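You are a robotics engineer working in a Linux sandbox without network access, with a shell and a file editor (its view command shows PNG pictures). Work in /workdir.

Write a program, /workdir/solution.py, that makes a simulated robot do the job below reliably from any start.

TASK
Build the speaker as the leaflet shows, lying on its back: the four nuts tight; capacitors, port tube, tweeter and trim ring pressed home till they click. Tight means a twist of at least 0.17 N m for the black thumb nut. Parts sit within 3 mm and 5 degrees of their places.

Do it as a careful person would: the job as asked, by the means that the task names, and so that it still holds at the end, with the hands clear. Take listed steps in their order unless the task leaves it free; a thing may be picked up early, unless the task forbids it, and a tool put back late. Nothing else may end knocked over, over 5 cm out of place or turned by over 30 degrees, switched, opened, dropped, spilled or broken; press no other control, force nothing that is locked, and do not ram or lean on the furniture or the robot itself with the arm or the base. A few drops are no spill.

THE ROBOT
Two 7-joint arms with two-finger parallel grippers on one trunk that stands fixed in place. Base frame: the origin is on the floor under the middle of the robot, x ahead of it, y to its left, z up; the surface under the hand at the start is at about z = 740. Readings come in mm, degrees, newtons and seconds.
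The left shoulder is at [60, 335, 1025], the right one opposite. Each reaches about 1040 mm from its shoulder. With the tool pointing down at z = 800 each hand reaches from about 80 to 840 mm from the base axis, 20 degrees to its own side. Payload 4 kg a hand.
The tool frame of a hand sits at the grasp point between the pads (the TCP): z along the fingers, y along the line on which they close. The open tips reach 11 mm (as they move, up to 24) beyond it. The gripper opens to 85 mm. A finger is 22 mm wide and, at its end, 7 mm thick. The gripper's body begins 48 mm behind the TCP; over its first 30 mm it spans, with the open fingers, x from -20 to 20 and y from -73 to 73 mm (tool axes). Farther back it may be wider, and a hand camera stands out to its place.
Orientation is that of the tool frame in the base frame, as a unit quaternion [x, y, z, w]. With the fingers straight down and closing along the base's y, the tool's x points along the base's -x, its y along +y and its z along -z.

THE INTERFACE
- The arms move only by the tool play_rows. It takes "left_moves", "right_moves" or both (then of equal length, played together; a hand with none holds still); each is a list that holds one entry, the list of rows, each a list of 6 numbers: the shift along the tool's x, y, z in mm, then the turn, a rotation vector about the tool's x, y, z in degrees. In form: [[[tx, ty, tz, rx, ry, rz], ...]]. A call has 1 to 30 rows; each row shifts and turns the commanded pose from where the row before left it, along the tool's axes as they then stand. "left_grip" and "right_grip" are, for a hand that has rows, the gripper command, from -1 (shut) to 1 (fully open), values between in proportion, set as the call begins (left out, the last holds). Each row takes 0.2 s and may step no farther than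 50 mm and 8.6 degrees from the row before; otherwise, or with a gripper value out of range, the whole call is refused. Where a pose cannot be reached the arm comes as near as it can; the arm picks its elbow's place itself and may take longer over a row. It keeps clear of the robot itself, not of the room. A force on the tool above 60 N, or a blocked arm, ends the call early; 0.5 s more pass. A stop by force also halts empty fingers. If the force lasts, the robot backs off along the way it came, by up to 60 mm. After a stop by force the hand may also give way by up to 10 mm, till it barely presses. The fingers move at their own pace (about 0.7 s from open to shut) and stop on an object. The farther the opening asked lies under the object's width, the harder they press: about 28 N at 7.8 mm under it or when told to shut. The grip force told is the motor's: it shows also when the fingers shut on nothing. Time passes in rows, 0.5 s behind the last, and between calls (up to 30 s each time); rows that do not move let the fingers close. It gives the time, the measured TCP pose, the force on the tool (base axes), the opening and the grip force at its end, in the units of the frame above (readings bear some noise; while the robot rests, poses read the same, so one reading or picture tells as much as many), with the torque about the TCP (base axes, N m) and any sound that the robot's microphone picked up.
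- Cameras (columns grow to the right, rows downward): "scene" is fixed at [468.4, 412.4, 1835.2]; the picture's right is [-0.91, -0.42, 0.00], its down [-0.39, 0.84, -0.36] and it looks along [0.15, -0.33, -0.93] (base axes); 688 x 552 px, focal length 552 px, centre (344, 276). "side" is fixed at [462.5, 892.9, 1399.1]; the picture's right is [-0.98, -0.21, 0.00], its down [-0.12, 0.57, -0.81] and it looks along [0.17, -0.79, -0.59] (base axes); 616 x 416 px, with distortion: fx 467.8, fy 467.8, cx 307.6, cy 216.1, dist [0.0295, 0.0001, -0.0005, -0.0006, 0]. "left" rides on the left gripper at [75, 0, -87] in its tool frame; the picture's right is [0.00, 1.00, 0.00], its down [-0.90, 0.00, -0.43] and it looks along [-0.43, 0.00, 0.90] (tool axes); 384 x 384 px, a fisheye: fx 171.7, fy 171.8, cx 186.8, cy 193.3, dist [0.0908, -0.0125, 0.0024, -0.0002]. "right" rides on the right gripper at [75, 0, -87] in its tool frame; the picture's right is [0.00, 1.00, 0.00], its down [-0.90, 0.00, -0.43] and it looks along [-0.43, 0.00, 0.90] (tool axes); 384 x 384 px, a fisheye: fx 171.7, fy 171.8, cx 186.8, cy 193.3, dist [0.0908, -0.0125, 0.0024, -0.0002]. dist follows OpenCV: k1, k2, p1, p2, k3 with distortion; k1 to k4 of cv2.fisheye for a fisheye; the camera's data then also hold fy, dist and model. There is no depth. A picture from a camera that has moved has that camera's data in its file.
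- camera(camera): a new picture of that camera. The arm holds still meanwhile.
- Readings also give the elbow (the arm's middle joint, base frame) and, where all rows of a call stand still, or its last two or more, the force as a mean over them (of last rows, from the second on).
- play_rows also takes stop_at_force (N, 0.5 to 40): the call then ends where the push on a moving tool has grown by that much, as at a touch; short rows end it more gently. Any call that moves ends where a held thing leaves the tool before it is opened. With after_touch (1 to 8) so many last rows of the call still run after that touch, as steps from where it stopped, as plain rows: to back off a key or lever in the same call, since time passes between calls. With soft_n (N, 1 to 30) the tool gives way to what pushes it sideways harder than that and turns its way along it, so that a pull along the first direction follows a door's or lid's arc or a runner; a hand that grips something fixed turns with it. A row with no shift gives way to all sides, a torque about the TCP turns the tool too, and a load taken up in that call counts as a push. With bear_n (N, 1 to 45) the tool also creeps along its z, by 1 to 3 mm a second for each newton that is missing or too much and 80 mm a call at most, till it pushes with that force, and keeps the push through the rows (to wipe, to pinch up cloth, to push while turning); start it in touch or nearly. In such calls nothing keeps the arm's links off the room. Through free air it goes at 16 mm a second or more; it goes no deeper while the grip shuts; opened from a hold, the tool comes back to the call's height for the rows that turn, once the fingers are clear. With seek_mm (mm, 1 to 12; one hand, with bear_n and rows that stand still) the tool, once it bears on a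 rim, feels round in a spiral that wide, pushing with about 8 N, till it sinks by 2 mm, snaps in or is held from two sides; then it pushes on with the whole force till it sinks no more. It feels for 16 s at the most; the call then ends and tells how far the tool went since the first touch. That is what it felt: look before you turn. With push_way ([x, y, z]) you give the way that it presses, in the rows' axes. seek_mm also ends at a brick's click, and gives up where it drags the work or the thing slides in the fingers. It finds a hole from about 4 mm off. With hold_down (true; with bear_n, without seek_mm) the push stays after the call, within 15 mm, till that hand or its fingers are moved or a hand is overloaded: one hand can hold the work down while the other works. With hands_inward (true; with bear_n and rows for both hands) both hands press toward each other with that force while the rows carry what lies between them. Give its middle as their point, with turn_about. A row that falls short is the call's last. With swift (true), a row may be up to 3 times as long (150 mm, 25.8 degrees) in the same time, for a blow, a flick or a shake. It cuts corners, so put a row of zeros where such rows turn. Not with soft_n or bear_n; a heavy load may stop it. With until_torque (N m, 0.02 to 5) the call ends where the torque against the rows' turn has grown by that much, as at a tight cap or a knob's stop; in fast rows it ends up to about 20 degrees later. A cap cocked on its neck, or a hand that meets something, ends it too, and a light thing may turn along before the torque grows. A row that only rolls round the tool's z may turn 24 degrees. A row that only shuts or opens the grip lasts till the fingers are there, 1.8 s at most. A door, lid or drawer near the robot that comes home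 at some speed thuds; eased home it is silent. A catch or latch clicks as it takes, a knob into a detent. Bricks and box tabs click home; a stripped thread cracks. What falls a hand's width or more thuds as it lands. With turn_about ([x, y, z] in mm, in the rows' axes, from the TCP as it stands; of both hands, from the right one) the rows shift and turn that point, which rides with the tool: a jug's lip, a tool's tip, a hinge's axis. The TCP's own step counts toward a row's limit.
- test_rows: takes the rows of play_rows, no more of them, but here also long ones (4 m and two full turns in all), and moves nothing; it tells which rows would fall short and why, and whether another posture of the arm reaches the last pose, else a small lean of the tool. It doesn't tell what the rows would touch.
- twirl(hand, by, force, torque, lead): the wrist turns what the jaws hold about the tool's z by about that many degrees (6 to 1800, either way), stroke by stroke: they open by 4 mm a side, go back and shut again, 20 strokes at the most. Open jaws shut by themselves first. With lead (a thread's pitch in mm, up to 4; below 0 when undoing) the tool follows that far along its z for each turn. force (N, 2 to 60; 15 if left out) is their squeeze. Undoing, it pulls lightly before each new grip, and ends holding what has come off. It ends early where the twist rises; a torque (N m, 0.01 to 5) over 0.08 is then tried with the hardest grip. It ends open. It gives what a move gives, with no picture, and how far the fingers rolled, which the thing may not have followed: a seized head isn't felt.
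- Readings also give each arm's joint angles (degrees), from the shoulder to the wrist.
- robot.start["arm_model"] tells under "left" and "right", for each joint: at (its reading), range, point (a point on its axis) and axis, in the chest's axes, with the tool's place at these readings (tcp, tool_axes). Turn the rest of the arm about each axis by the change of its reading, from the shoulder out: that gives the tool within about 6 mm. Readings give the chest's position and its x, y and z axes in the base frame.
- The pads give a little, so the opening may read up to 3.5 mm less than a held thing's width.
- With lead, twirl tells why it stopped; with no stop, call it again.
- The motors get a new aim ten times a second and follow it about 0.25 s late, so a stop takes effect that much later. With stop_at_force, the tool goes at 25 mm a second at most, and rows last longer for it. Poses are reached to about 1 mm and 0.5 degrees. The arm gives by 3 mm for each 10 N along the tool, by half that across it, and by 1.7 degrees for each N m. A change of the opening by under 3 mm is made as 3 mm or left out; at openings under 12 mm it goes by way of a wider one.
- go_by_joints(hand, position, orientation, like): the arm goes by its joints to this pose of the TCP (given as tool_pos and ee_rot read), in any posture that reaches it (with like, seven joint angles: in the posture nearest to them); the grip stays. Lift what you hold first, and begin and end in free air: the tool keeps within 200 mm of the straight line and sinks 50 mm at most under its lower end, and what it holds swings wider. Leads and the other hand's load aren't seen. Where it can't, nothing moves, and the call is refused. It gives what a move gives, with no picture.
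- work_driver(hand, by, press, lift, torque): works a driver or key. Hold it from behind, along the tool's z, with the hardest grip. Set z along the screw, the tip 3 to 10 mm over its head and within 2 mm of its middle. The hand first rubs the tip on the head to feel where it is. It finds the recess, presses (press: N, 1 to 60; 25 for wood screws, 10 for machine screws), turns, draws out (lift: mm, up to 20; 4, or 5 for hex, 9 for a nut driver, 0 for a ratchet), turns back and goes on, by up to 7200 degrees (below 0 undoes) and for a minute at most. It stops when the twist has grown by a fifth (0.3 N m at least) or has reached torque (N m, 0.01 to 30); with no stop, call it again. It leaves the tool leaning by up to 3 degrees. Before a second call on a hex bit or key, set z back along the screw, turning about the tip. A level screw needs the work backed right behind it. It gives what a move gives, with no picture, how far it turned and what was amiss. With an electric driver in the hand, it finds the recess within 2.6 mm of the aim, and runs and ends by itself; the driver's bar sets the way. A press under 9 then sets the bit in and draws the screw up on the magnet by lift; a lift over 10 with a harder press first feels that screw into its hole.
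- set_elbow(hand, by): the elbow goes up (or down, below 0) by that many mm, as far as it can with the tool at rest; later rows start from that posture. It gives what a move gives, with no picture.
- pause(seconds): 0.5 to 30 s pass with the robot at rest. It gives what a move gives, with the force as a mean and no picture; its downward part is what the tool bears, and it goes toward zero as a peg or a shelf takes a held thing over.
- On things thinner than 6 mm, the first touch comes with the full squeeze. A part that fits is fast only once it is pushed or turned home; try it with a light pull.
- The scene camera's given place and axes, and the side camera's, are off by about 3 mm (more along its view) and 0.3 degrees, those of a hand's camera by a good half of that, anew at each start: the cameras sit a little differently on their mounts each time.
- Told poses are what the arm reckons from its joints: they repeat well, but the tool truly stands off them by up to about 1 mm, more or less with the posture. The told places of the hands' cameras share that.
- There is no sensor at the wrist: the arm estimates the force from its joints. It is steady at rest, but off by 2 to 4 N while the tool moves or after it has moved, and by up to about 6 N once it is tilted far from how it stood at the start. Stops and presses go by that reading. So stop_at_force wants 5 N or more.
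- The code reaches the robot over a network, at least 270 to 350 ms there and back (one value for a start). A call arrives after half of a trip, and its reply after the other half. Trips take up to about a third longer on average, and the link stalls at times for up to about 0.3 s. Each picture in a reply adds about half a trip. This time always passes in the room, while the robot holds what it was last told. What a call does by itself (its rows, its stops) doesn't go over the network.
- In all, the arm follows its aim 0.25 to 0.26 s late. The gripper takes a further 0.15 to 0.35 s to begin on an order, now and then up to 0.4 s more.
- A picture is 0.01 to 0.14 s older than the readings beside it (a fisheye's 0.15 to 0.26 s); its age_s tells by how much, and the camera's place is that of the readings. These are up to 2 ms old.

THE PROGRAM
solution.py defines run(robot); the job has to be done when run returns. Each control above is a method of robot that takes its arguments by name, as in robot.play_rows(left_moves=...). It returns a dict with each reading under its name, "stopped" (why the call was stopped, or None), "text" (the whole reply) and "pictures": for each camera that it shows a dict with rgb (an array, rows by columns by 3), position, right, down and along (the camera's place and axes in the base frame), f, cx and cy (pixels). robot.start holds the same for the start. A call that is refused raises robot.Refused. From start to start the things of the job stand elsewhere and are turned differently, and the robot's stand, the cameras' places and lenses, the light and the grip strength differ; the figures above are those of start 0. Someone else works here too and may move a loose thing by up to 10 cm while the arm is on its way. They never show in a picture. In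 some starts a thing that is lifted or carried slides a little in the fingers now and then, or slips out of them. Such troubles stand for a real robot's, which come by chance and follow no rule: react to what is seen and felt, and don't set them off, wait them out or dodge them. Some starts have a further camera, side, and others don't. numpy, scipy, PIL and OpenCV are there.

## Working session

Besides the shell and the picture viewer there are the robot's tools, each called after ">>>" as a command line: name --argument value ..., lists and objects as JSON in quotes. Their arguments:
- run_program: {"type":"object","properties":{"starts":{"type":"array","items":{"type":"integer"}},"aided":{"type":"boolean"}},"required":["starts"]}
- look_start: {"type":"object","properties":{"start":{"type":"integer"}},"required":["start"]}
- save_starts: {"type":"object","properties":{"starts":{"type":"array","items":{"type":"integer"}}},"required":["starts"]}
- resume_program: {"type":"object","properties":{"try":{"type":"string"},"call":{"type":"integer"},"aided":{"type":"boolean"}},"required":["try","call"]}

Start 0 reads:
clock: 0.0
left_tool_pos: [421.1, 184.5, 1106.1]
left_ee_rot: [0.0, 1.0, -0.001, 0.0]
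left_force: [0.0, 0.0, 0.0]
left_torque: [0.0, 0.0, 0.0]
left_opening: 85.1
left_grasp_force: 0.1
left_joint angles: [-0.6, 12.4, -28.6, 83.1, 5.8, 86.1, 152.1]
left_elbow: [146.9, 336.8, 1435.8]
right_tool_pos: [503.6, -203.9, 1006.2]
right_ee_rot: [-0.001, 1.0, 0.0, 0.0]
right_force: [0.0, 0.0, 0.0]
right_torque: [0.0, 0.0, 0.0]
right_opening: 85.1
right_grasp_force: 0.0
right_joint angles: [-14.6, 30.5, -49.2, 84.2, 23.3, 75.9, 143.7]
right_elbow: [261.0, -390.0, 1390.0]
chest position: [0.0, -0.2, 1024.8]
chest axes: [[1.0, 0.0, 0.0], [0.0, 1.0, 0.0], [0.0, 0.0, 1.0]]
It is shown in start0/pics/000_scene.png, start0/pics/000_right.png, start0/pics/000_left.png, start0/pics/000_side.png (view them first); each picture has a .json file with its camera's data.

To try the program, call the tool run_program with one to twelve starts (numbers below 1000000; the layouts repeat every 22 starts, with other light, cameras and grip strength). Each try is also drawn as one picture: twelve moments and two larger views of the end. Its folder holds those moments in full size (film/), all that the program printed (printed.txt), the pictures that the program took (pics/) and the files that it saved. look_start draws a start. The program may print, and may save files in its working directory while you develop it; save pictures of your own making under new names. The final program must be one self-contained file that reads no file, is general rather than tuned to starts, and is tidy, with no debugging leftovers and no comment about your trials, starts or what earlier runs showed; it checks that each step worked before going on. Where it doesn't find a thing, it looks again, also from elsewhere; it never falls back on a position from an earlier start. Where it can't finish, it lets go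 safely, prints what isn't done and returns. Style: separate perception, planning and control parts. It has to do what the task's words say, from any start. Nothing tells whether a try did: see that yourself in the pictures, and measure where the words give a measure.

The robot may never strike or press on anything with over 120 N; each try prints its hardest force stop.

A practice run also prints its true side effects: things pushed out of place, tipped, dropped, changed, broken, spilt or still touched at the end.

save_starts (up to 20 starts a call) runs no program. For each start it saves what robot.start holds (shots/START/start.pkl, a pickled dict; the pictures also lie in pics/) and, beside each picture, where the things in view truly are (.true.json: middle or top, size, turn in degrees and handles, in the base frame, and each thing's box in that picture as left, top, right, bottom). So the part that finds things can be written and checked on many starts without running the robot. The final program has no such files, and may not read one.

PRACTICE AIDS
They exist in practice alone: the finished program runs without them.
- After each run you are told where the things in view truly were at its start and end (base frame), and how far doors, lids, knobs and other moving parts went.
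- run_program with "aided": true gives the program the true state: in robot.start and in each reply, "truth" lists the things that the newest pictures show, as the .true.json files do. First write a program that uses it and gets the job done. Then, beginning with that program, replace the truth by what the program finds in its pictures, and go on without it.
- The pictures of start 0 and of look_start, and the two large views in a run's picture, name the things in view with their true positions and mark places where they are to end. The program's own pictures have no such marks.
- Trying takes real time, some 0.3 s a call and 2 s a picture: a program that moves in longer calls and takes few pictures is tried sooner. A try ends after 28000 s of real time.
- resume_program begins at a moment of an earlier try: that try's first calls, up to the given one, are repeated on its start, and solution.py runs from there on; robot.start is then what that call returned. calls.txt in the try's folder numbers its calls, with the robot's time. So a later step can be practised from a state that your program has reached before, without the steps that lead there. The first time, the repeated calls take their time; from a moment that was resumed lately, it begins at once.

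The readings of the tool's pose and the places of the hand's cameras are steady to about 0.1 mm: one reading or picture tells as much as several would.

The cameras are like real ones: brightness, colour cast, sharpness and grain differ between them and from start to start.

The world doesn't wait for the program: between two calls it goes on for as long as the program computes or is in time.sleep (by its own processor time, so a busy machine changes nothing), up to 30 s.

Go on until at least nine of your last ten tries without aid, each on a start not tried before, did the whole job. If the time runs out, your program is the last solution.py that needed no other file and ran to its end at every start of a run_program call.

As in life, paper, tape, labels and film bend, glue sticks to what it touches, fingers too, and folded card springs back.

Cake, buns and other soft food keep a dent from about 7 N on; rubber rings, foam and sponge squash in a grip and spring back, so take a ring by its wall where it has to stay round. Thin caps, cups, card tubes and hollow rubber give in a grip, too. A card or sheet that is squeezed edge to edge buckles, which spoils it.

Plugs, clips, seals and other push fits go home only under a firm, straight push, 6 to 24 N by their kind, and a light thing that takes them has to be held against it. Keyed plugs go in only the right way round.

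```bash
cd /workdir; ls -laR . | head -50; cat start0/pics/*.json; nproc; free -g; python3 -c "import cv2, numpy, scipy; print(cv2.__version__, numpy.__version__, scipy.__version__)"
```

```text
.:
total 16
drwxr-xr-x  4 agent agent 4096 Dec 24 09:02 .
drwxr-xr-x 22 root  root  4096 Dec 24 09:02 ..
drwxr-xr-x  2 agent agent 4096 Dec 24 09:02 pics
drwxr-xr-x  3 agent agent 4096 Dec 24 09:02 start0

./pics:
total 8
drwxr-xr-x 2 agent agent 4096 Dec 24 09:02 .
drwxr-xr-x 4 agent agent 4096 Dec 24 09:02 ..

./start0:
total 12
drwxr-xr-x 3 agent agent 4096 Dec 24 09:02 .
drwxr-xr-x 4 agent agent 4096 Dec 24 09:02 ..
drwxr-xr-x 2 agent agent 4096 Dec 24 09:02 pics

./start0/pics:
total 1372
drwxr-xr-x 2 agent agent   4096 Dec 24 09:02 .
drwxr-xr-x 3 agent agent   4096 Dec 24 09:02 ..
-rw-r--r-- 1 agent agent    271 Jan  1  1970 000_left.json
-rw-r--r-- 1 agent agent 230233 Jan  1  1970 000_left.png
-rw-r--r-- 1 agent agent    270 Jan  1  1970 000_right.json
-rw-r--r-- 1 agent agent 202560 Jan  1  1970 000_right.png
-rw-r--r-- 1 agent agent    196 Jan  1  1970 000_scene.json
-rw-r--r-- 1 agent agent 570412 Jan  1  1970 000_scene.png
-rw-r--r-- 1 agent agent    274 Jan  1  1970 000_side.json
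-rw-r--r-- 1 agent agent 366014 Jan  1  1970 000_side.png
{"position": [346.1, 184.5, 1193.3], "right": [-0.0027, 1.0, -0.0007], "down": [0.9037, 0.0028, 0.4284], "along": [0.4284, 0.0005, -0.9037], "f": 171.7, "cx": 186.8, "cy": 193.3, "fy": 171.8, "dist": [0.0908, -0.0125, 0.0024, -0.0002], "model": "fisheye", "age_s": 0.191}{"position": [428.4, -203.8, 1094.4], "right": [-0.0031, 1.0, 0.0008], "down": [0.9032, 0.0025, 0.4293], "along": [0.4293, 0.002, -0.9032], "f": 171.7, "cx": 186.8, "cy": 193.3, "fy": 171.8, "dist": [0.0908, -0.0125, 0.0024, -0.0002], "model": "fisheye", "age_s": 0.163}{"position": [468.4, 412.4, 1835.2], "right": [-0.9059, -0.4234, 0.0], "down": [-0.3943, 0.8438, -0.364], "along": [0.1541, -0.3298, -0.9314], "f": 552.2, "cx": 344.0, "cy": 276.0, "age_s": 0.123}{"position": [462.5, 892.9, 1399.1], "right": [-0.9787, -0.2051, 0.0], "down": [-0.1204, 0.5745, -0.8096], "along": [0.166, -0.7924, -0.587], "f": 467.8, "cx": 307.6, "cy": 216.1, "fy": 467.8, "dist": [0.0295, 0.0001, -0.0005, -0.0006, 0], "model": "radial", "age_s": 0.095}2
               total        used        free      shared  buff/cache   available
Mem:               3           0           3           0           0           3
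Swap:              0           0           0
4.12.0 2.3.5 1.16.1
```

View /workdir/start0/pics/000_scene.png

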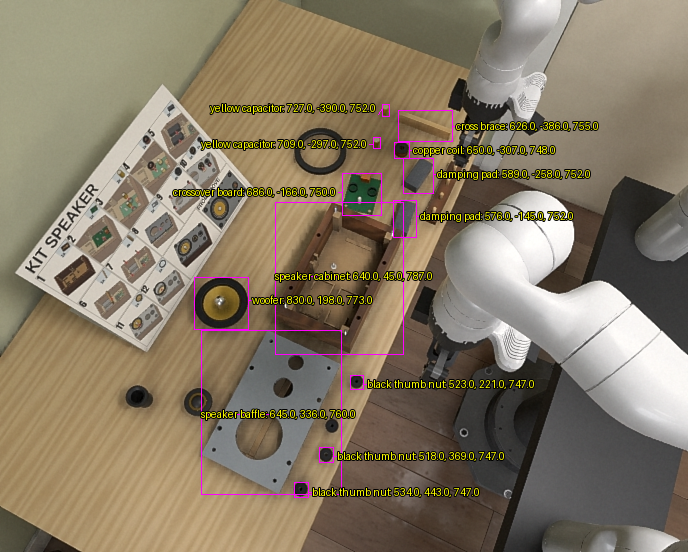

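View /workdir/start0/pics/000_side.png

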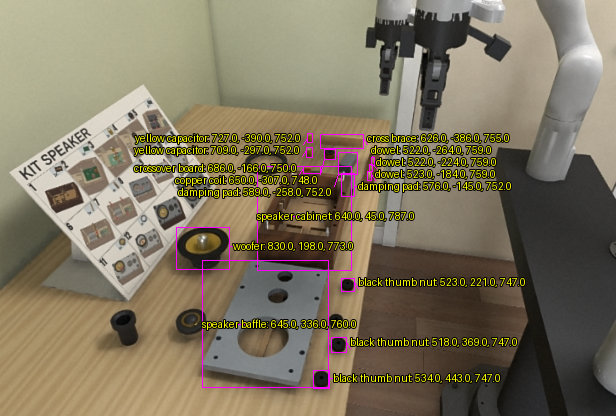

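View /workdir/start0/pics/000_left.png

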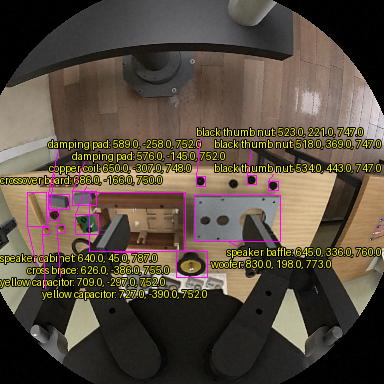

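View /workdir/start0/pics/000_right.png

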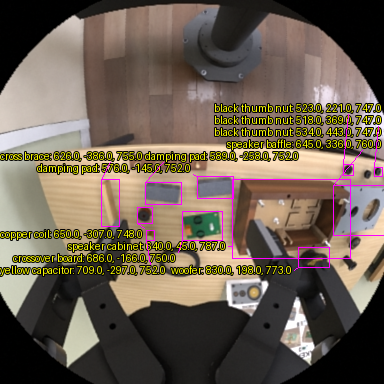

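>>> save_starts --starts '[0,1,2,3,4,5,6,7,8,9,10,11,12,13,14,15,16,17,18,19]'

```text
shots/0: start.pkl, pics/000_scene.true.json, pics/000_right.true.json, pics/000_left.true.json, pics/000_side.true.json
shots/1: start.pkl, pics/000_scene.true.json, pics/000_right.true.json, pics/000_left.true.json, pics/000_side.true.json
shots/2: start.pkl, pics/000_scene.true.json, pics/000_right.true.json, pics/000_left.true.json, pics/000_side.true.json
shots/3: start.pkl, pics/000_scene.true.json, pics/000_right.true.json, pics/000_left.true.json, pics/000_side.true.json
shots/4: start.pkl, pics/000_scene.true.json, pics/000_right.true.json, pics/000_left.true.json, pics/000_side.true.json
shots/5: start.pkl, pics/000_scene.true.json, pics/000_right.true.json, pics/000_left.true.json, pics/000_side.true.json
shots/6: start.pkl, pics/000_scene.true.json, pics/000_right.true.json, pics/000_left.true.json, pics/000_side.true.json
shots/7: start.pkl, pics/000_scene.true.json, pics/000_right.true.json, pics/000_left.true.json, pics/000_side.true.json
shots/8: start.pkl, pics/000_scene.true.json, pics/000_right.true.json, pics/000_left.true.json, pics/000_side.true.json
shots/9: start.pkl, pics/000_scene.true.json, pics/000_right.true.json, pics/000_left.true.json, pics/000_side.true.json
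shots/10: start.pkl, pics/000_scene.true.json, pics/000_right.true.json, pics/000_left.true.json, pics/000_side.true.json
shots/11: start.pkl, pics/000_scene.true.json, pics/000_right.true.json, pics/000_left.true.json, pics/000_side.true.json
shots/12: start.pkl, pics/000_scene.true.json, pics/000_right.true.json, pics/000_left.true.json, pics/000_side.true.json
shots/13: start.pkl, pics/000_scene.true.json, pics/000_right.true.json, pics/000_left.true.json, pics/000_side.true.json
shots/14: start.pkl, pics/000_scene.true.json, pics/000_right.true.json, pics/000_left.true.json, pics/000_side.true.json
shots/15: start.pkl, pics/000_scene.true.json, pics/000_right.true.json, pics/000_left.true.json, pics/000_side.true.json
shots/16: start.pkl, pics/000_scene.true.json, pics/000_right.true.json, pics/000_left.true.json, pics/000_side.true.json
shots/17: start.pkl, pics/000_scene.true.json, pics/000_right.true.json, pics/000_left.true.json, pics/000_side.true.json
shots/18: start.pkl, pics/000_scene.true.json, pics/000_right.true.json, pics/000_left.true.json, pics/000_side.true.json
shots/19: start.pkl, pics/000_scene.true.json, pics/000_right.true.json, pics/000_left.true.json, pics/000_side.true.json
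```

>>> look_start --start 1

```text
clock: 0.0
left_tool_pos: [493.6, 227.3, 1008.6]
left_ee_rot: [0.0, 1.0, -0.001, 0.0]
left_force: [0.0, 0.0, 0.0]
left_torque: [0.0, 0.0, 0.0]
left_opening: 85.2
left_grasp_force: 0.1
left_joint angles: [-10.0, 24.3, -34.3, 87.3, 14.0, 72.7, 153.9]
left_elbow: [226.1, 366.0, 1410.0]
right_tool_pos: [499.0, -216.4, 1026.7]
right_ee_rot: [0.001, 1.0, 0.0, 0.001]
right_force: [0.0, 0.0, 0.0]
right_torque: [0.0, 0.0, 0.0]
right_opening: 85.2
right_grasp_force: 0.0
right_joint angles: [-22.0, 33.1, -62.0, 82.9, 29.2, 81.3, 139.6]
right_elbow: [264.9, -423.0, 1380.1]
chest position: [-0.2, 0.2, 1024.8]
chest axes: [[1.0, -0.0004, 0.0], [0.0004, 1.0, 0.0], [0.0, 0.0, 1.0]]
pictures: runs/002_start1/pics/000_scene.png, runs/002_start1/pics/000_right.png, runs/002_start1/pics/000_left.png, runs/002_start1/pics/000_side.png
```

```bash
cd /workdir; ls shots/0 shots/0/pics; python3 -c "
import json
for t in json.load(open('shots/0/pics/000_scene.true.json')): print(t)
" ; python3 -c "
import pickle
s=pickle.load(open('shots/0/start.pkl','rb'))
for k,v in s.items():
    if k!='pictures': print(k,':',v)
print({k:{a:(b.shape if hasattr(b,'shape') else b) for a,b in v.items()} for k,v in s['pictures'].items()})
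"
```

```text
shots/0:
pics
start.pkl

shots/0/pics:
000_left.json
000_left.png
000_left.true.json
000_right.json
000_right.png
000_right.true.json
000_scene.json
000_scene.png
000_scene.true.json
000_side.json
000_side.png
000_side.true.json
time_s
things
stopped : None
text : clock: 0.0
left_tool_pos: [421.1, 184.5, 1106.1]
left_ee_rot: [0.0, 1.0, -0.001, 0.0]
left_force: [0.0, 0.0, 0.0]
left_torque: [0.0, 0.0, 0.0]
left_opening: 85.1
left_grasp_force: 0.1
left_joint angles: [-0.6, 12.4, -28.6, 83.1, 5.8, 86.1, 152.1]
left_elbow: [146.9, 336.8, 1435.8]
right_tool_pos: [503.6, -203.9, 1006.2]
right_ee_rot: [-0.001, 1.0, 0.0, 0.0]
right_force: [0.0, 0.0, 0.0]
right_torque: [0.0, 0.0, 0.0]
right_opening: 85.1
right_grasp_force: 0.0
right_joint angles: [-14.6, 30.5, -49.2, 84.2, 23.3, 75.9, 143.7]
right_elbow: [261.0, -390.0, 1390.0]
chest position: [0.0, -0.2, 1024.8]
chest axes: [[1.0, 0.0, 0.0], [0.0, 1.0, 0.0], [0.0, 0.0, 1.0]]
clock : 0.0
left_tool_pos : [421.1, 184.5, 1106.1]
left_ee_rot : [0.0, 1.0, -0.001, 0.0]
left_force : [0.0, 0.0, 0.0]
left_torque : [0.0, 0.0, 0.0]
left_opening : 85.1
left_grasp_force : 0.1
left_joint angles : [-0.6, 12.4, -28.6, 83.1, 5.8, 86.1, 152.1]
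left_elbow : [146.9, 336.8, 1435.8]
right_tool_pos : [503.6, -203.9, 1006.2]
right_ee_rot : [-0.001, 1.0, 0.0, 0.0]
right_force : [0.0, 0.0, 0.0]
right_torque : [0.0, 0.0, 0.0]
right_opening : 85.1
right_grasp_force : 0.0
right_joint angles : [-14.6, 30.5, -49.2, 84.2, 23.3, 75.9, 143.7]
right_elbow : [261.0, -390.0, 1390.0]
chest position : [0.0, -0.2, 1024.8]
chest axes : [[1.0, 0.0, 0.0], [0.0, 1.0, 0.0], [0.0, 0.0, 1.0]]
arm_model : {'left': {'at': [-0.63, 12.36, -28.62, 83.07, 5.83, 86.06, 152.14], 'range': [[-175.0, 175.0], [-126.0, 126.0], [-175.0, 175.0], [2.0, 145.0], [-175.0, 175.0], [-117.0, 117.0], [-175.0, 175.0]], 'point': [[60.0, 330.0, -128.4], [59.9, 335.4, 0.0], [104.9, 342.2, 205.5], [147.0, 337.1, 411.7], [328.0, 234.4, 398.0], [421.3, 184.9, 390.8], [421.2, 184.5, 223.3]], 'axis': [[0.0, 0.0, -1.0], [-0.0109, 0.9999, 0.0], [0.214, 0.0023, 0.9768], [0.4582, 0.8829, -0.1025], [0.8822, -0.4658, -0.0686], [0.4669, 0.8843, -0.0012], [-0.0004, -0.0011, -1.0]], 'slides': [False, False, False, False, False, False, False], 'tcp': [421.1, 184.4, 81.3], 'tool_axes': [[-1.0, -0.0004, 0.0004], [-0.0004, 1.0, -0.0011], [-0.0004, -0.0011, -1.0]]}, 'right': {'at': [-14.57, 30.53, -49.16, 84.2, 23.35, 75.88, 143.73], 'range': [[-175.0, 175.0], [-126.0, 126.0], [-175.0, 175.0], [2.0, 145.0], [-175.0, 175.0], [-117.0, 117.0], [-175.0, 175.0]], 'point': [[60.0, -330.0, -128.4], [58.7, -335.2, 0.0], [160.5, -368.3, 181.2], [260.9, -390.1, 364.9], [420.8, -265.2, 316.6], [503.5, -204.2, 290.8], [503.5, -204.0, 123.3]], 'axis': [[0.0, 0.0, 1.0], [0.2516, 0.9678, 0.0], [-0.4916, 0.1278, -0.8614], [-0.4662, 0.7968, 0.3843], [-0.7814, -0.5746, 0.2434], [-0.5925, 0.8056, 0.0], [-0.0004, -0.0003, 1.0]], 'slides': [False, False, False, False, False, False, False], 'tcp': [503.5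, -204.0, -18.7], 'tool_axes': [[-1.0, -0.001, -0.0004], [-0.001, 1.0, 0.0003], [0.0004, 0.0003, -1.0]]}}
{'scene': {'position': (3,), 'right': (3,), 'down': (3,), 'along': (3,), 'f': 552.2, 'cx': 344.0, 'cy': 276.0, 'age_s': 0.123, 'rgb': (552, 688, 3)}, 'right': {'position': (3,), 'right': (3,), 'down': (3,), 'along': (3,), 'f': 171.7, 'cx': 186.8, 'cy': 193.3, 'fy': 171.8, 'dist': (4,), 'model': 'fisheye', 'age_s': 0.163, 'rgb': (384, 384, 3)}, 'left': {'position': (3,), 'right': (3,), 'down': (3,), 'along': (3,), 'f': 171.7, 'cx': 186.8, 'cy': 193.3, 'fy': 171.8, 'dist': (4,), 'model': 'fisheye', 'age_s': 0.191, 'rgb': (384, 384, 3)}, 'side': {'position': (3,), 'right': (3,), 'down': (3,), 'along': (3,), 'f': 467.8, 'cx': 307.6, 'cy': 216.1, 'fy': 467.8, 'dist': (5,), 'model': 'radial', 'age_s': 0.095, 'rgb': (416, 616, 3)}}
```

View /workdir/runs/002_start1/pics/000_scene.png

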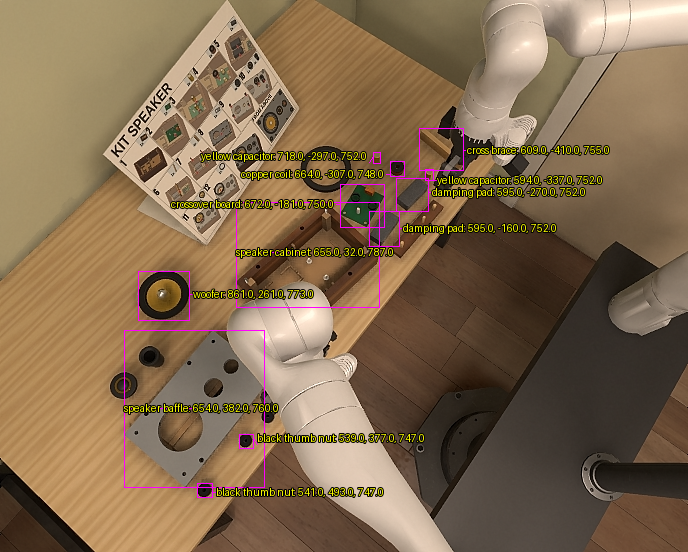

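```bash
cd /workdir; python3 -c "
import json
for c in ['scene','left','right','side']:
  print(c)
  for t in json.load(open('shots/0/pics/000_%s.true.json'%c))['things']: print(t)
"
```

```text
scene
{'name': 'speaker cabinet', 'centre': [640.0, 45.0, 787.0], 'size': [260.0, 160.0, 95.0], 'yaw': -90.0, 'tilt': 0, 'foot_top_z': [740.0, 835.0], 'box': [275, 202, 403, 354]}
{'name': 'crossover board', 'centre': [686.0, -166.0, 750.0], 'size': [90.0, 70.0, 21.0], 'yaw': -79.0, 'tilt': 0, 'foot_top_z': [740.0, 761.0], 'box': [342, 173, 381, 215]}
{'name': 'copper coil', 'centre': [650.0, -307.0, 748.0], 'size': [30.0, 30.0, 16.0], 'yaw': -68.0, 'tilt': 0, 'foot_top_z': [740.0, 756.0], 'box': [394, 142, 409, 158]}
{'name': 'damping pad', 'centre': [576.0, -145.0, 752.0], 'size': [75.0, 34.0, 25.0], 'yaw': -83.0, 'tilt': 0, 'foot_top_z': [740.0, 765.0], 'box': [393, 200, 416, 237]}
{'name': 'damping pad', 'centre': [589.0, -258.0, 752.0], 'size': [75.0, 34.0, 25.0], 'yaw': -98.0, 'tilt': 0, 'foot_top_z': [740.0, 765.0], 'box': [403, 158, 433, 193]}
{'name': 'cross brace', 'centre': [626.0, -386.0, 755.0], 'size': [12.0, 128.0, 30.0], 'yaw': -89.0, 'tilt': 0, 'foot_top_z': [740.0, 770.0], 'box': [398, 110, 452, 141]}
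{'name': 'dowel', 'centre': [523.0, -184.0, 759.0], 'size': [8.0, 8.0, 30.0], 'yaw': -91.0, 'tilt': 0, 'foot_top_z': [744.0, 774.0]}
{'name': 'dowel', 'centre': [522.0, -224.0, 759.0], 'size': [8.0, 8.0, 30.0], 'yaw': -91.0, 'tilt': 0, 'foot_top_z': [744.0, 774.0]}
{'name': 'dowel', 'centre': [522.0, -264.0, 759.0], 'size': [8.0, 8.0, 30.0], 'yaw': -91.0, 'tilt': 0, 'foot_top_z': [744.0, 774.0]}
{'name': 'speaker baffle', 'centre': [645.0, 336.0, 760.0], 'size': [260.0, 160.0, 12.0], 'yaw': -90.0, 'tilt': 0, 'foot_top_z': [754.0, 766.0], 'box': [201, 330, 341, 494]}
{'name': 'woofer', 'centre': [830.0, 198.0, 773.0], 'size': [104.0, 104.0, 67.0], 'yaw': -85.0, 'tilt': 0, 'foot_top_z': [740.0, 807.0], 'box': [194, 277, 248, 329]}
{'name': 'yellow capacitor', 'centre': [709.0, -297.0, 752.0], 'size': [16.0, 16.0, 24.0], 'yaw': -87.0, 'tilt': 0, 'foot_top_z': [740.0, 764.0], 'box': [373, 137, 380, 148]}
{'name': 'yellow capacitor', 'centre': [727.0, -390.0, 752.0], 'size': [16.0, 16.0, 24.0], 'yaw': -84.0, 'tilt': 0, 'foot_top_z': [740.0, 764.0], 'box': [382, 104, 389, 116]}
{'name': 'black thumb nut', 'centre': [534.0, 443.0, 747.0], 'size': [23.0, 23.0, 14.0], 'yaw': -78.0, 'tilt': 0, 'foot_top_z': [740.0, 754.0], 'box': [294, 482, 308, 497]}
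{'name': 'black thumb nut', 'centre': [518.0, 369.0, 747.0], 'size': [23.0, 23.0, 14.0], 'yaw': -93.0, 'tilt': 0, 'foot_top_z': [740.0, 754.0], 'box': [319, 447, 333, 462]}
{'name': 'black thumb nut', 'centre': [523.0, 221.0, 747.0], 'size': [23.0, 23.0, 14.0], 'yaw': -90.0, 'tilt': 0, 'foot_top_z': [740.0, 754.0], 'box': [350, 375, 363, 389]}
left
{'name': 'speaker cabinet', 'centre': [640.0, 45.0, 787.0], 'size': [260.0, 160.0, 95.0], 'yaw': -90.0, 'tilt': 0, 'foot_top_z': [740.0, 835.0], 'box': [89, 192, 185, 251]}
{'name': 'crossover board', 'centre': [686.0, -166.0, 750.0], 'size': [90.0, 70.0, 21.0], 'yaw': -79.0, 'tilt': 0, 'foot_top_z': [740.0, 761.0], 'box': [75, 214, 98, 234]}
{'name': 'copper coil', 'centre': [650.0, -307.0, 748.0], 'size': [30.0, 30.0, 16.0], 'yaw': -68.0, 'tilt': 0, 'foot_top_z': [740.0, 756.0], 'box': [49, 210, 59, 220]}
{'name': 'damping pad', 'centre': [576.0, -145.0, 752.0], 'size': [75.0, 34.0, 25.0], 'yaw': -83.0, 'tilt': 0, 'foot_top_z': [740.0, 765.0], 'box': [72, 191, 96, 205]}
{'name': 'damping pad', 'centre': [589.0, -258.0, 752.0], 'size': [75.0, 34.0, 25.0], 'yaw': -98.0, 'tilt': 0, 'foot_top_z': [740.0, 765.0], 'box': [48, 194, 69, 209]}
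{'name': 'cross brace', 'centre': [626.0, -386.0, 755.0], 'size': [12.0, 128.0, 30.0], 'yaw': -89.0, 'tilt': 0, 'foot_top_z': [740.0, 770.0], 'box': [27, 192, 46, 226]}
{'name': 'dowel', 'centre': [523.0, -184.0, 759.0], 'size': [8.0, 8.0, 30.0], 'yaw': -91.0, 'tilt': 0, 'foot_top_z': [744.0, 774.0]}
{'name': 'dowel', 'centre': [522.0, -224.0, 759.0], 'size': [8.0, 8.0, 30.0], 'yaw': -91.0, 'tilt': 0, 'foot_top_z': [744.0, 774.0]}
{'name': 'dowel', 'centre': [522.0, -264.0, 759.0], 'size': [8.0, 8.0, 30.0], 'yaw': -91.0, 'tilt': 0, 'foot_top_z': [744.0, 774.0]}
{'name': 'speaker baffle', 'centre': [645.0, 336.0, 760.0], 'size': [260.0, 160.0, 12.0], 'yaw': -90.0, 'tilt': 0, 'foot_top_z': [754.0, 766.0], 'box': [194, 195, 280, 241]}
{'name': 'woofer', 'centre': [830.0, 198.0, 773.0], 'size': [104.0, 104.0, 67.0], 'yaw': -85.0, 'tilt': 0, 'foot_top_z': [740.0, 807.0], 'box': [176, 251, 207, 277]}
{'name': 'yellow capacitor', 'centre': [709.0, -297.0, 752.0], 'size': [16.0, 16.0, 24.0], 'yaw': -87.0, 'tilt': 0, 'foot_top_z': [740.0, 764.0], 'box': [57, 225, 64, 233]}
{'name': 'yellow capacitor', 'centre': [727.0, -390.0, 752.0], 'size': [16.0, 16.0, 24.0], 'yaw': -84.0, 'tilt': 0, 'foot_top_z': [740.0, 764.0], 'box': [42, 227, 49, 234]}
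{'name': 'black thumb nut', 'centre': [534.0, 443.0, 747.0], 'size': [23.0, 23.0, 14.0], 'yaw': -78.0, 'tilt': 0, 'foot_top_z': [740.0, 754.0], 'box': [268, 181, 278, 190]}
{'name': 'black thumb nut', 'centre': [518.0, 369.0, 747.0], 'size': [23.0, 23.0, 14.0], 'yaw': -93.0, 'tilt': 0, 'foot_top_z': [740.0, 754.0], 'box': [247, 175, 256, 184]}
{'name': 'black thumb nut', 'centre': [523.0, 221.0, 747.0], 'size': [23.0, 23.0, 14.0], 'yaw': -90.0, 'tilt': 0, 'foot_top_z': [740.0, 754.0], 'box': [196, 176, 205, 186]}
right
{'name': 'speaker cabinet', 'centre': [640.0, 45.0, 787.0], 'size': [260.0, 160.0, 95.0], 'yaw': -90.0, 'tilt': 0, 'foot_top_z': [740.0, 835.0], 'box': [232, 179, 350, 258]}
{'name': 'crossover board', 'centre': [686.0, -166.0, 750.0], 'size': [90.0, 70.0, 21.0], 'yaw': -79.0, 'tilt': 0, 'foot_top_z': [740.0, 761.0], 'box': [182, 211, 222, 240]}
{'name': 'copper coil', 'centre': [650.0, -307.0, 748.0], 'size': [30.0, 30.0, 16.0], 'yaw': -68.0, 'tilt': 0, 'foot_top_z': [740.0, 756.0], 'box': [137, 207, 152, 223]}
{'name': 'damping pad', 'centre': [576.0, -145.0, 752.0], 'size': [75.0, 34.0, 25.0], 'yaw': -83.0, 'tilt': 0, 'foot_top_z': [740.0, 765.0], 'box': [197, 176, 233, 198]}
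{'name': 'damping pad', 'centre': [589.0, -258.0, 752.0], 'size': [75.0, 34.0, 25.0], 'yaw': -98.0, 'tilt': 0, 'foot_top_z': [740.0, 765.0], 'box': [145, 182, 181, 204]}
{'name': 'cross brace', 'centre': [626.0, -386.0, 755.0], 'size': [12.0, 128.0, 30.0], 'yaw': -89.0, 'tilt': 0, 'foot_top_z': [740.0, 770.0], 'box': [101, 179, 119, 226]}
{'name': 'dowel', 'centre': [523.0, -184.0, 759.0], 'size': [8.0, 8.0, 30.0], 'yaw': -91.0, 'tilt': 0, 'foot_top_z': [744.0, 774.0]}
{'name': 'dowel', 'centre': [522.0, -224.0, 759.0], 'size': [8.0, 8.0, 30.0], 'yaw': -91.0, 'tilt': 0, 'foot_top_z': [744.0, 774.0]}
{'name': 'dowel', 'centre': [522.0, -264.0, 759.0], 'size': [8.0, 8.0, 30.0], 'yaw': -91.0, 'tilt': 0, 'foot_top_z': [744.0, 774.0]}
{'name': 'speaker baffle', 'centre': [645.0, 336.0, 760.0], 'size': [260.0, 160.0, 12.0], 'yaw': -90.0, 'tilt': 0, 'foot_top_z': [754.0, 766.0], 'box': [333, 185, 391, 235]}
{'name': 'woofer', 'centre': [830.0, 198.0, 773.0], 'size': [104.0, 104.0, 67.0], 'yaw': -85.0, 'tilt': 0, 'foot_top_z': [740.0, 807.0], 'box': [298, 247, 329, 267]}
{'name': 'yellow capacitor', 'centre': [709.0, -297.0, 752.0], 'size': [16.0, 16.0, 24.0], 'yaw': -87.0, 'tilt': 0, 'foot_top_z': [740.0, 764.0], 'box': [146, 230, 154, 240]}
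{'name': 'yellow capacitor', 'centre': [727.0, -390.0, 752.0], 'size': [16.0, 16.0, 24.0], 'yaw': -84.0, 'tilt': 0, 'foot_top_z': [740.0, 764.0]}
{'name': 'black thumb nut', 'centre': [534.0, 443.0, 747.0], 'size': [23.0, 23.0, 14.0], 'yaw': -78.0, 'tilt': 0, 'foot_top_z': [740.0, 754.0], 'box': [384, 172, 391, 182]}
{'name': 'black thumb nut', 'centre': [518.0, 369.0, 747.0], 'size': [23.0, 23.0, 14.0], 'yaw': -93.0, 'tilt': 0, 'foot_top_z': [740.0, 754.0], 'box': [374, 167, 382, 176]}
{'name': 'black thumb nut', 'centre': [523.0, 221.0, 747.0], 'size': [23.0, 23.0, 14.0], 'yaw': -90.0, 'tilt': 0, 'foot_top_z': [740.0, 754.0], 'box': [343, 164, 353, 175]}
side
{'name': 'speaker cabinet', 'centre': [640.0, 45.0, 787.0], 'size': [260.0, 160.0, 95.0], 'yaw': -90.0, 'tilt': 0, 'foot_top_z': [740.0, 835.0], 'box': [257, 166, 351, 270]}
{'name': 'crossover board', 'centre': [686.0, -166.0, 750.0], 'size': [90.0, 70.0, 21.0], 'yaw': -79.0, 'tilt': 0, 'foot_top_z': [740.0, 761.0], 'box': [303, 166, 320, 173]}
{'name': 'copper coil', 'centre': [650.0, -307.0, 748.0], 'size': [30.0, 30.0, 16.0], 'yaw': -68.0, 'tilt': 0, 'foot_top_z': [740.0, 756.0], 'box': [324, 149, 335, 159]}
{'name': 'damping pad', 'centre': [576.0, -145.0, 752.0], 'size': [75.0, 34.0, 25.0], 'yaw': -83.0, 'tilt': 0, 'foot_top_z': [740.0, 765.0], 'box': [341, 173, 354, 196]}
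{'name': 'damping pad', 'centre': [589.0, -258.0, 752.0], 'size': [75.0, 34.0, 25.0], 'yaw': -98.0, 'tilt': 0, 'foot_top_z': [740.0, 765.0], 'box': [338, 152, 357, 174]}
{'name': 'cross brace', 'centre': [626.0, -386.0, 755.0], 'size': [12.0, 128.0, 30.0], 'yaw': -89.0, 'tilt': 0, 'foot_top_z': [740.0, 770.0], 'box': [320, 134, 363, 148]}
{'name': 'dowel', 'centre': [523.0, -184.0, 759.0], 'size': [8.0, 8.0, 30.0], 'yaw': -91.0, 'tilt': 0, 'foot_top_z': [744.0, 774.0], 'box': [367, 171, 371, 180]}
{'name': 'dowel', 'centre': [522.0, -224.0, 759.0], 'size': [8.0, 8.0, 30.0], 'yaw': -91.0, 'tilt': 0, 'foot_top_z': [744.0, 774.0], 'box': [369, 164, 372, 171]}
{'name': 'dowel', 'centre': [522.0, -264.0, 759.0], 'size': [8.0, 8.0, 30.0], 'yaw': -91.0, 'tilt': 0, 'foot_top_z': [744.0, 774.0], 'box': [371, 157, 374, 165]}
{'name': 'speaker baffle', 'centre': [645.0, 336.0, 760.0], 'size': [260.0, 160.0, 12.0], 'yaw': -90.0, 'tilt': 0, 'foot_top_z': [754.0, 766.0], 'box': [202, 260, 328, 387]}
{'name': 'woofer', 'centre': [830.0, 198.0, 773.0], 'size': [104.0, 104.0, 67.0], 'yaw': -85.0, 'tilt': 0, 'foot_top_z': [740.0, 807.0], 'box': [176, 227, 229, 269]}
{'name': 'yellow capacitor', 'centre': [709.0, -297.0, 752.0], 'size': [16.0, 16.0, 24.0], 'yaw': -87.0, 'tilt': 0, 'foot_top_z': [740.0, 764.0], 'box': [306, 147, 312, 157]}
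{'name': 'yellow capacitor', 'centre': [727.0, -390.0, 752.0], 'size': [16.0, 16.0, 24.0], 'yaw': -84.0, 'tilt': 0, 'foot_top_z': [740.0, 764.0], 'box': [307, 133, 312, 142]}
{'name': 'black thumb nut', 'centre': [534.0, 443.0, 747.0], 'size': [23.0, 23.0, 14.0], 'yaw': -78.0, 'tilt': 0, 'foot_top_z': [740.0, 754.0], 'box': [313, 370, 329, 388]}
{'name': 'black thumb nut', 'centre': [518.0, 369.0, 747.0], 'size': [23.0, 23.0, 14.0], 'yaw': -93.0, 'tilt': 0, 'foot_top_z': [740.0, 754.0], 'box': [331, 337, 346, 352]}
{'name': 'black thumb nut', 'centre': [523.0, 221.0, 747.0], 'size': [23.0, 23.0, 14.0], 'yaw': -90.0, 'tilt': 0, 'foot_top_z': [740.0, 754.0], 'box': [341, 278, 354, 291]}
```

>>> save_starts --starts '[20,21,22,23,24,25,26,27,28,29,30,31,32,33,34,35,36,37,38,39]'

```text
shots/20: start.pkl, pics/000_scene.true.json, pics/000_right.true.json, pics/000_left.true.json, pics/000_side.true.json
shots/21: start.pkl, pics/000_scene.true.json, pics/000_right.true.json, pics/000_left.true.json, pics/000_side.true.json
shots/22: start.pkl, pics/000_scene.true.json, pics/000_right.true.json, pics/000_left.true.json, pics/000_side.true.json
shots/23: start.pkl, pics/000_scene.true.json, pics/000_right.true.json, pics/000_left.true.json, pics/000_side.true.json
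shots/24: start.pkl, pics/000_scene.true.json, pics/000_right.true.json, pics/000_left.true.json, pics/000_side.true.json
shots/25: start.pkl, pics/000_scene.true.json, pics/000_right.true.json, pics/000_left.true.json, pics/000_side.true.json
shots/26: start.pkl, pics/000_scene.true.json, pics/000_right.true.json, pics/000_left.true.json, pics/000_side.true.json
shots/27: start.pkl, pics/000_scene.true.json, pics/000_right.true.json, pics/000_left.true.json, pics/000_side.true.json
shots/28: start.pkl, pics/000_scene.true.json, pics/000_right.true.json, pics/000_left.true.json, pics/000_side.true.json
shots/29: start.pkl, pics/000_scene.true.json, pics/000_right.true.json, pics/000_left.true.json, pics/000_side.true.json
shots/30: start.pkl, pics/000_scene.true.json, pics/000_right.true.json, pics/000_left.true.json, pics/000_side.true.json
shots/31: start.pkl, pics/000_scene.true.json, pics/000_right.true.json, pics/000_left.true.json, pics/000_side.true.json
shots/32: start.pkl, pics/000_scene.true.json, pics/000_right.true.json, pics/000_left.true.json, pics/000_side.true.json
shots/33: start.pkl, pics/000_scene.true.json, pics/000_right.true.json, pics/000_left.true.json, pics/000_side.true.json
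shots/34: start.pkl, pics/000_scene.true.json, pics/000_right.true.json, pics/000_left.true.json, pics/000_side.true.json
shots/35: start.pkl, pics/000_scene.true.json, pics/000_right.true.json, pics/000_left.true.json, pics/000_side.true.json
shots/36: start.pkl, pics/000_scene.true.json, pics/000_right.true.json, pics/000_left.true.json, pics/000_side.true.json
shots/37: start.pkl, pics/000_scene.true.json, pics/000_right.true.json, pics/000_left.true.json, pics/000_side.true.json
shots/38: start.pkl, pics/000_scene.true.json, pics/000_right.true.json, pics/000_left.true.json, pics/000_side.true.json
shots/39: start.pkl, pics/000_scene.true.json, pics/000_right.true.json, pics/000_left.true.json, pics/000_side.true.json
```

```bash
cd /workdir; python3 -c "
import cv2
im=cv2.imread('shots/0/pics/000_scene.png')
cv2.imwrite('pics/a.png',cv2.resize(im[70:370,0:280],None,fx=4,fy=4,interpolation=cv2.INTER_CUBIC))
cv2.imwrite('pics/b.png',cv2.resize(im[90:510,110:480],None,fx=3,fy=3,interpolation=cv2.INTER_CUBIC))
"
```

```text
(no output)
```

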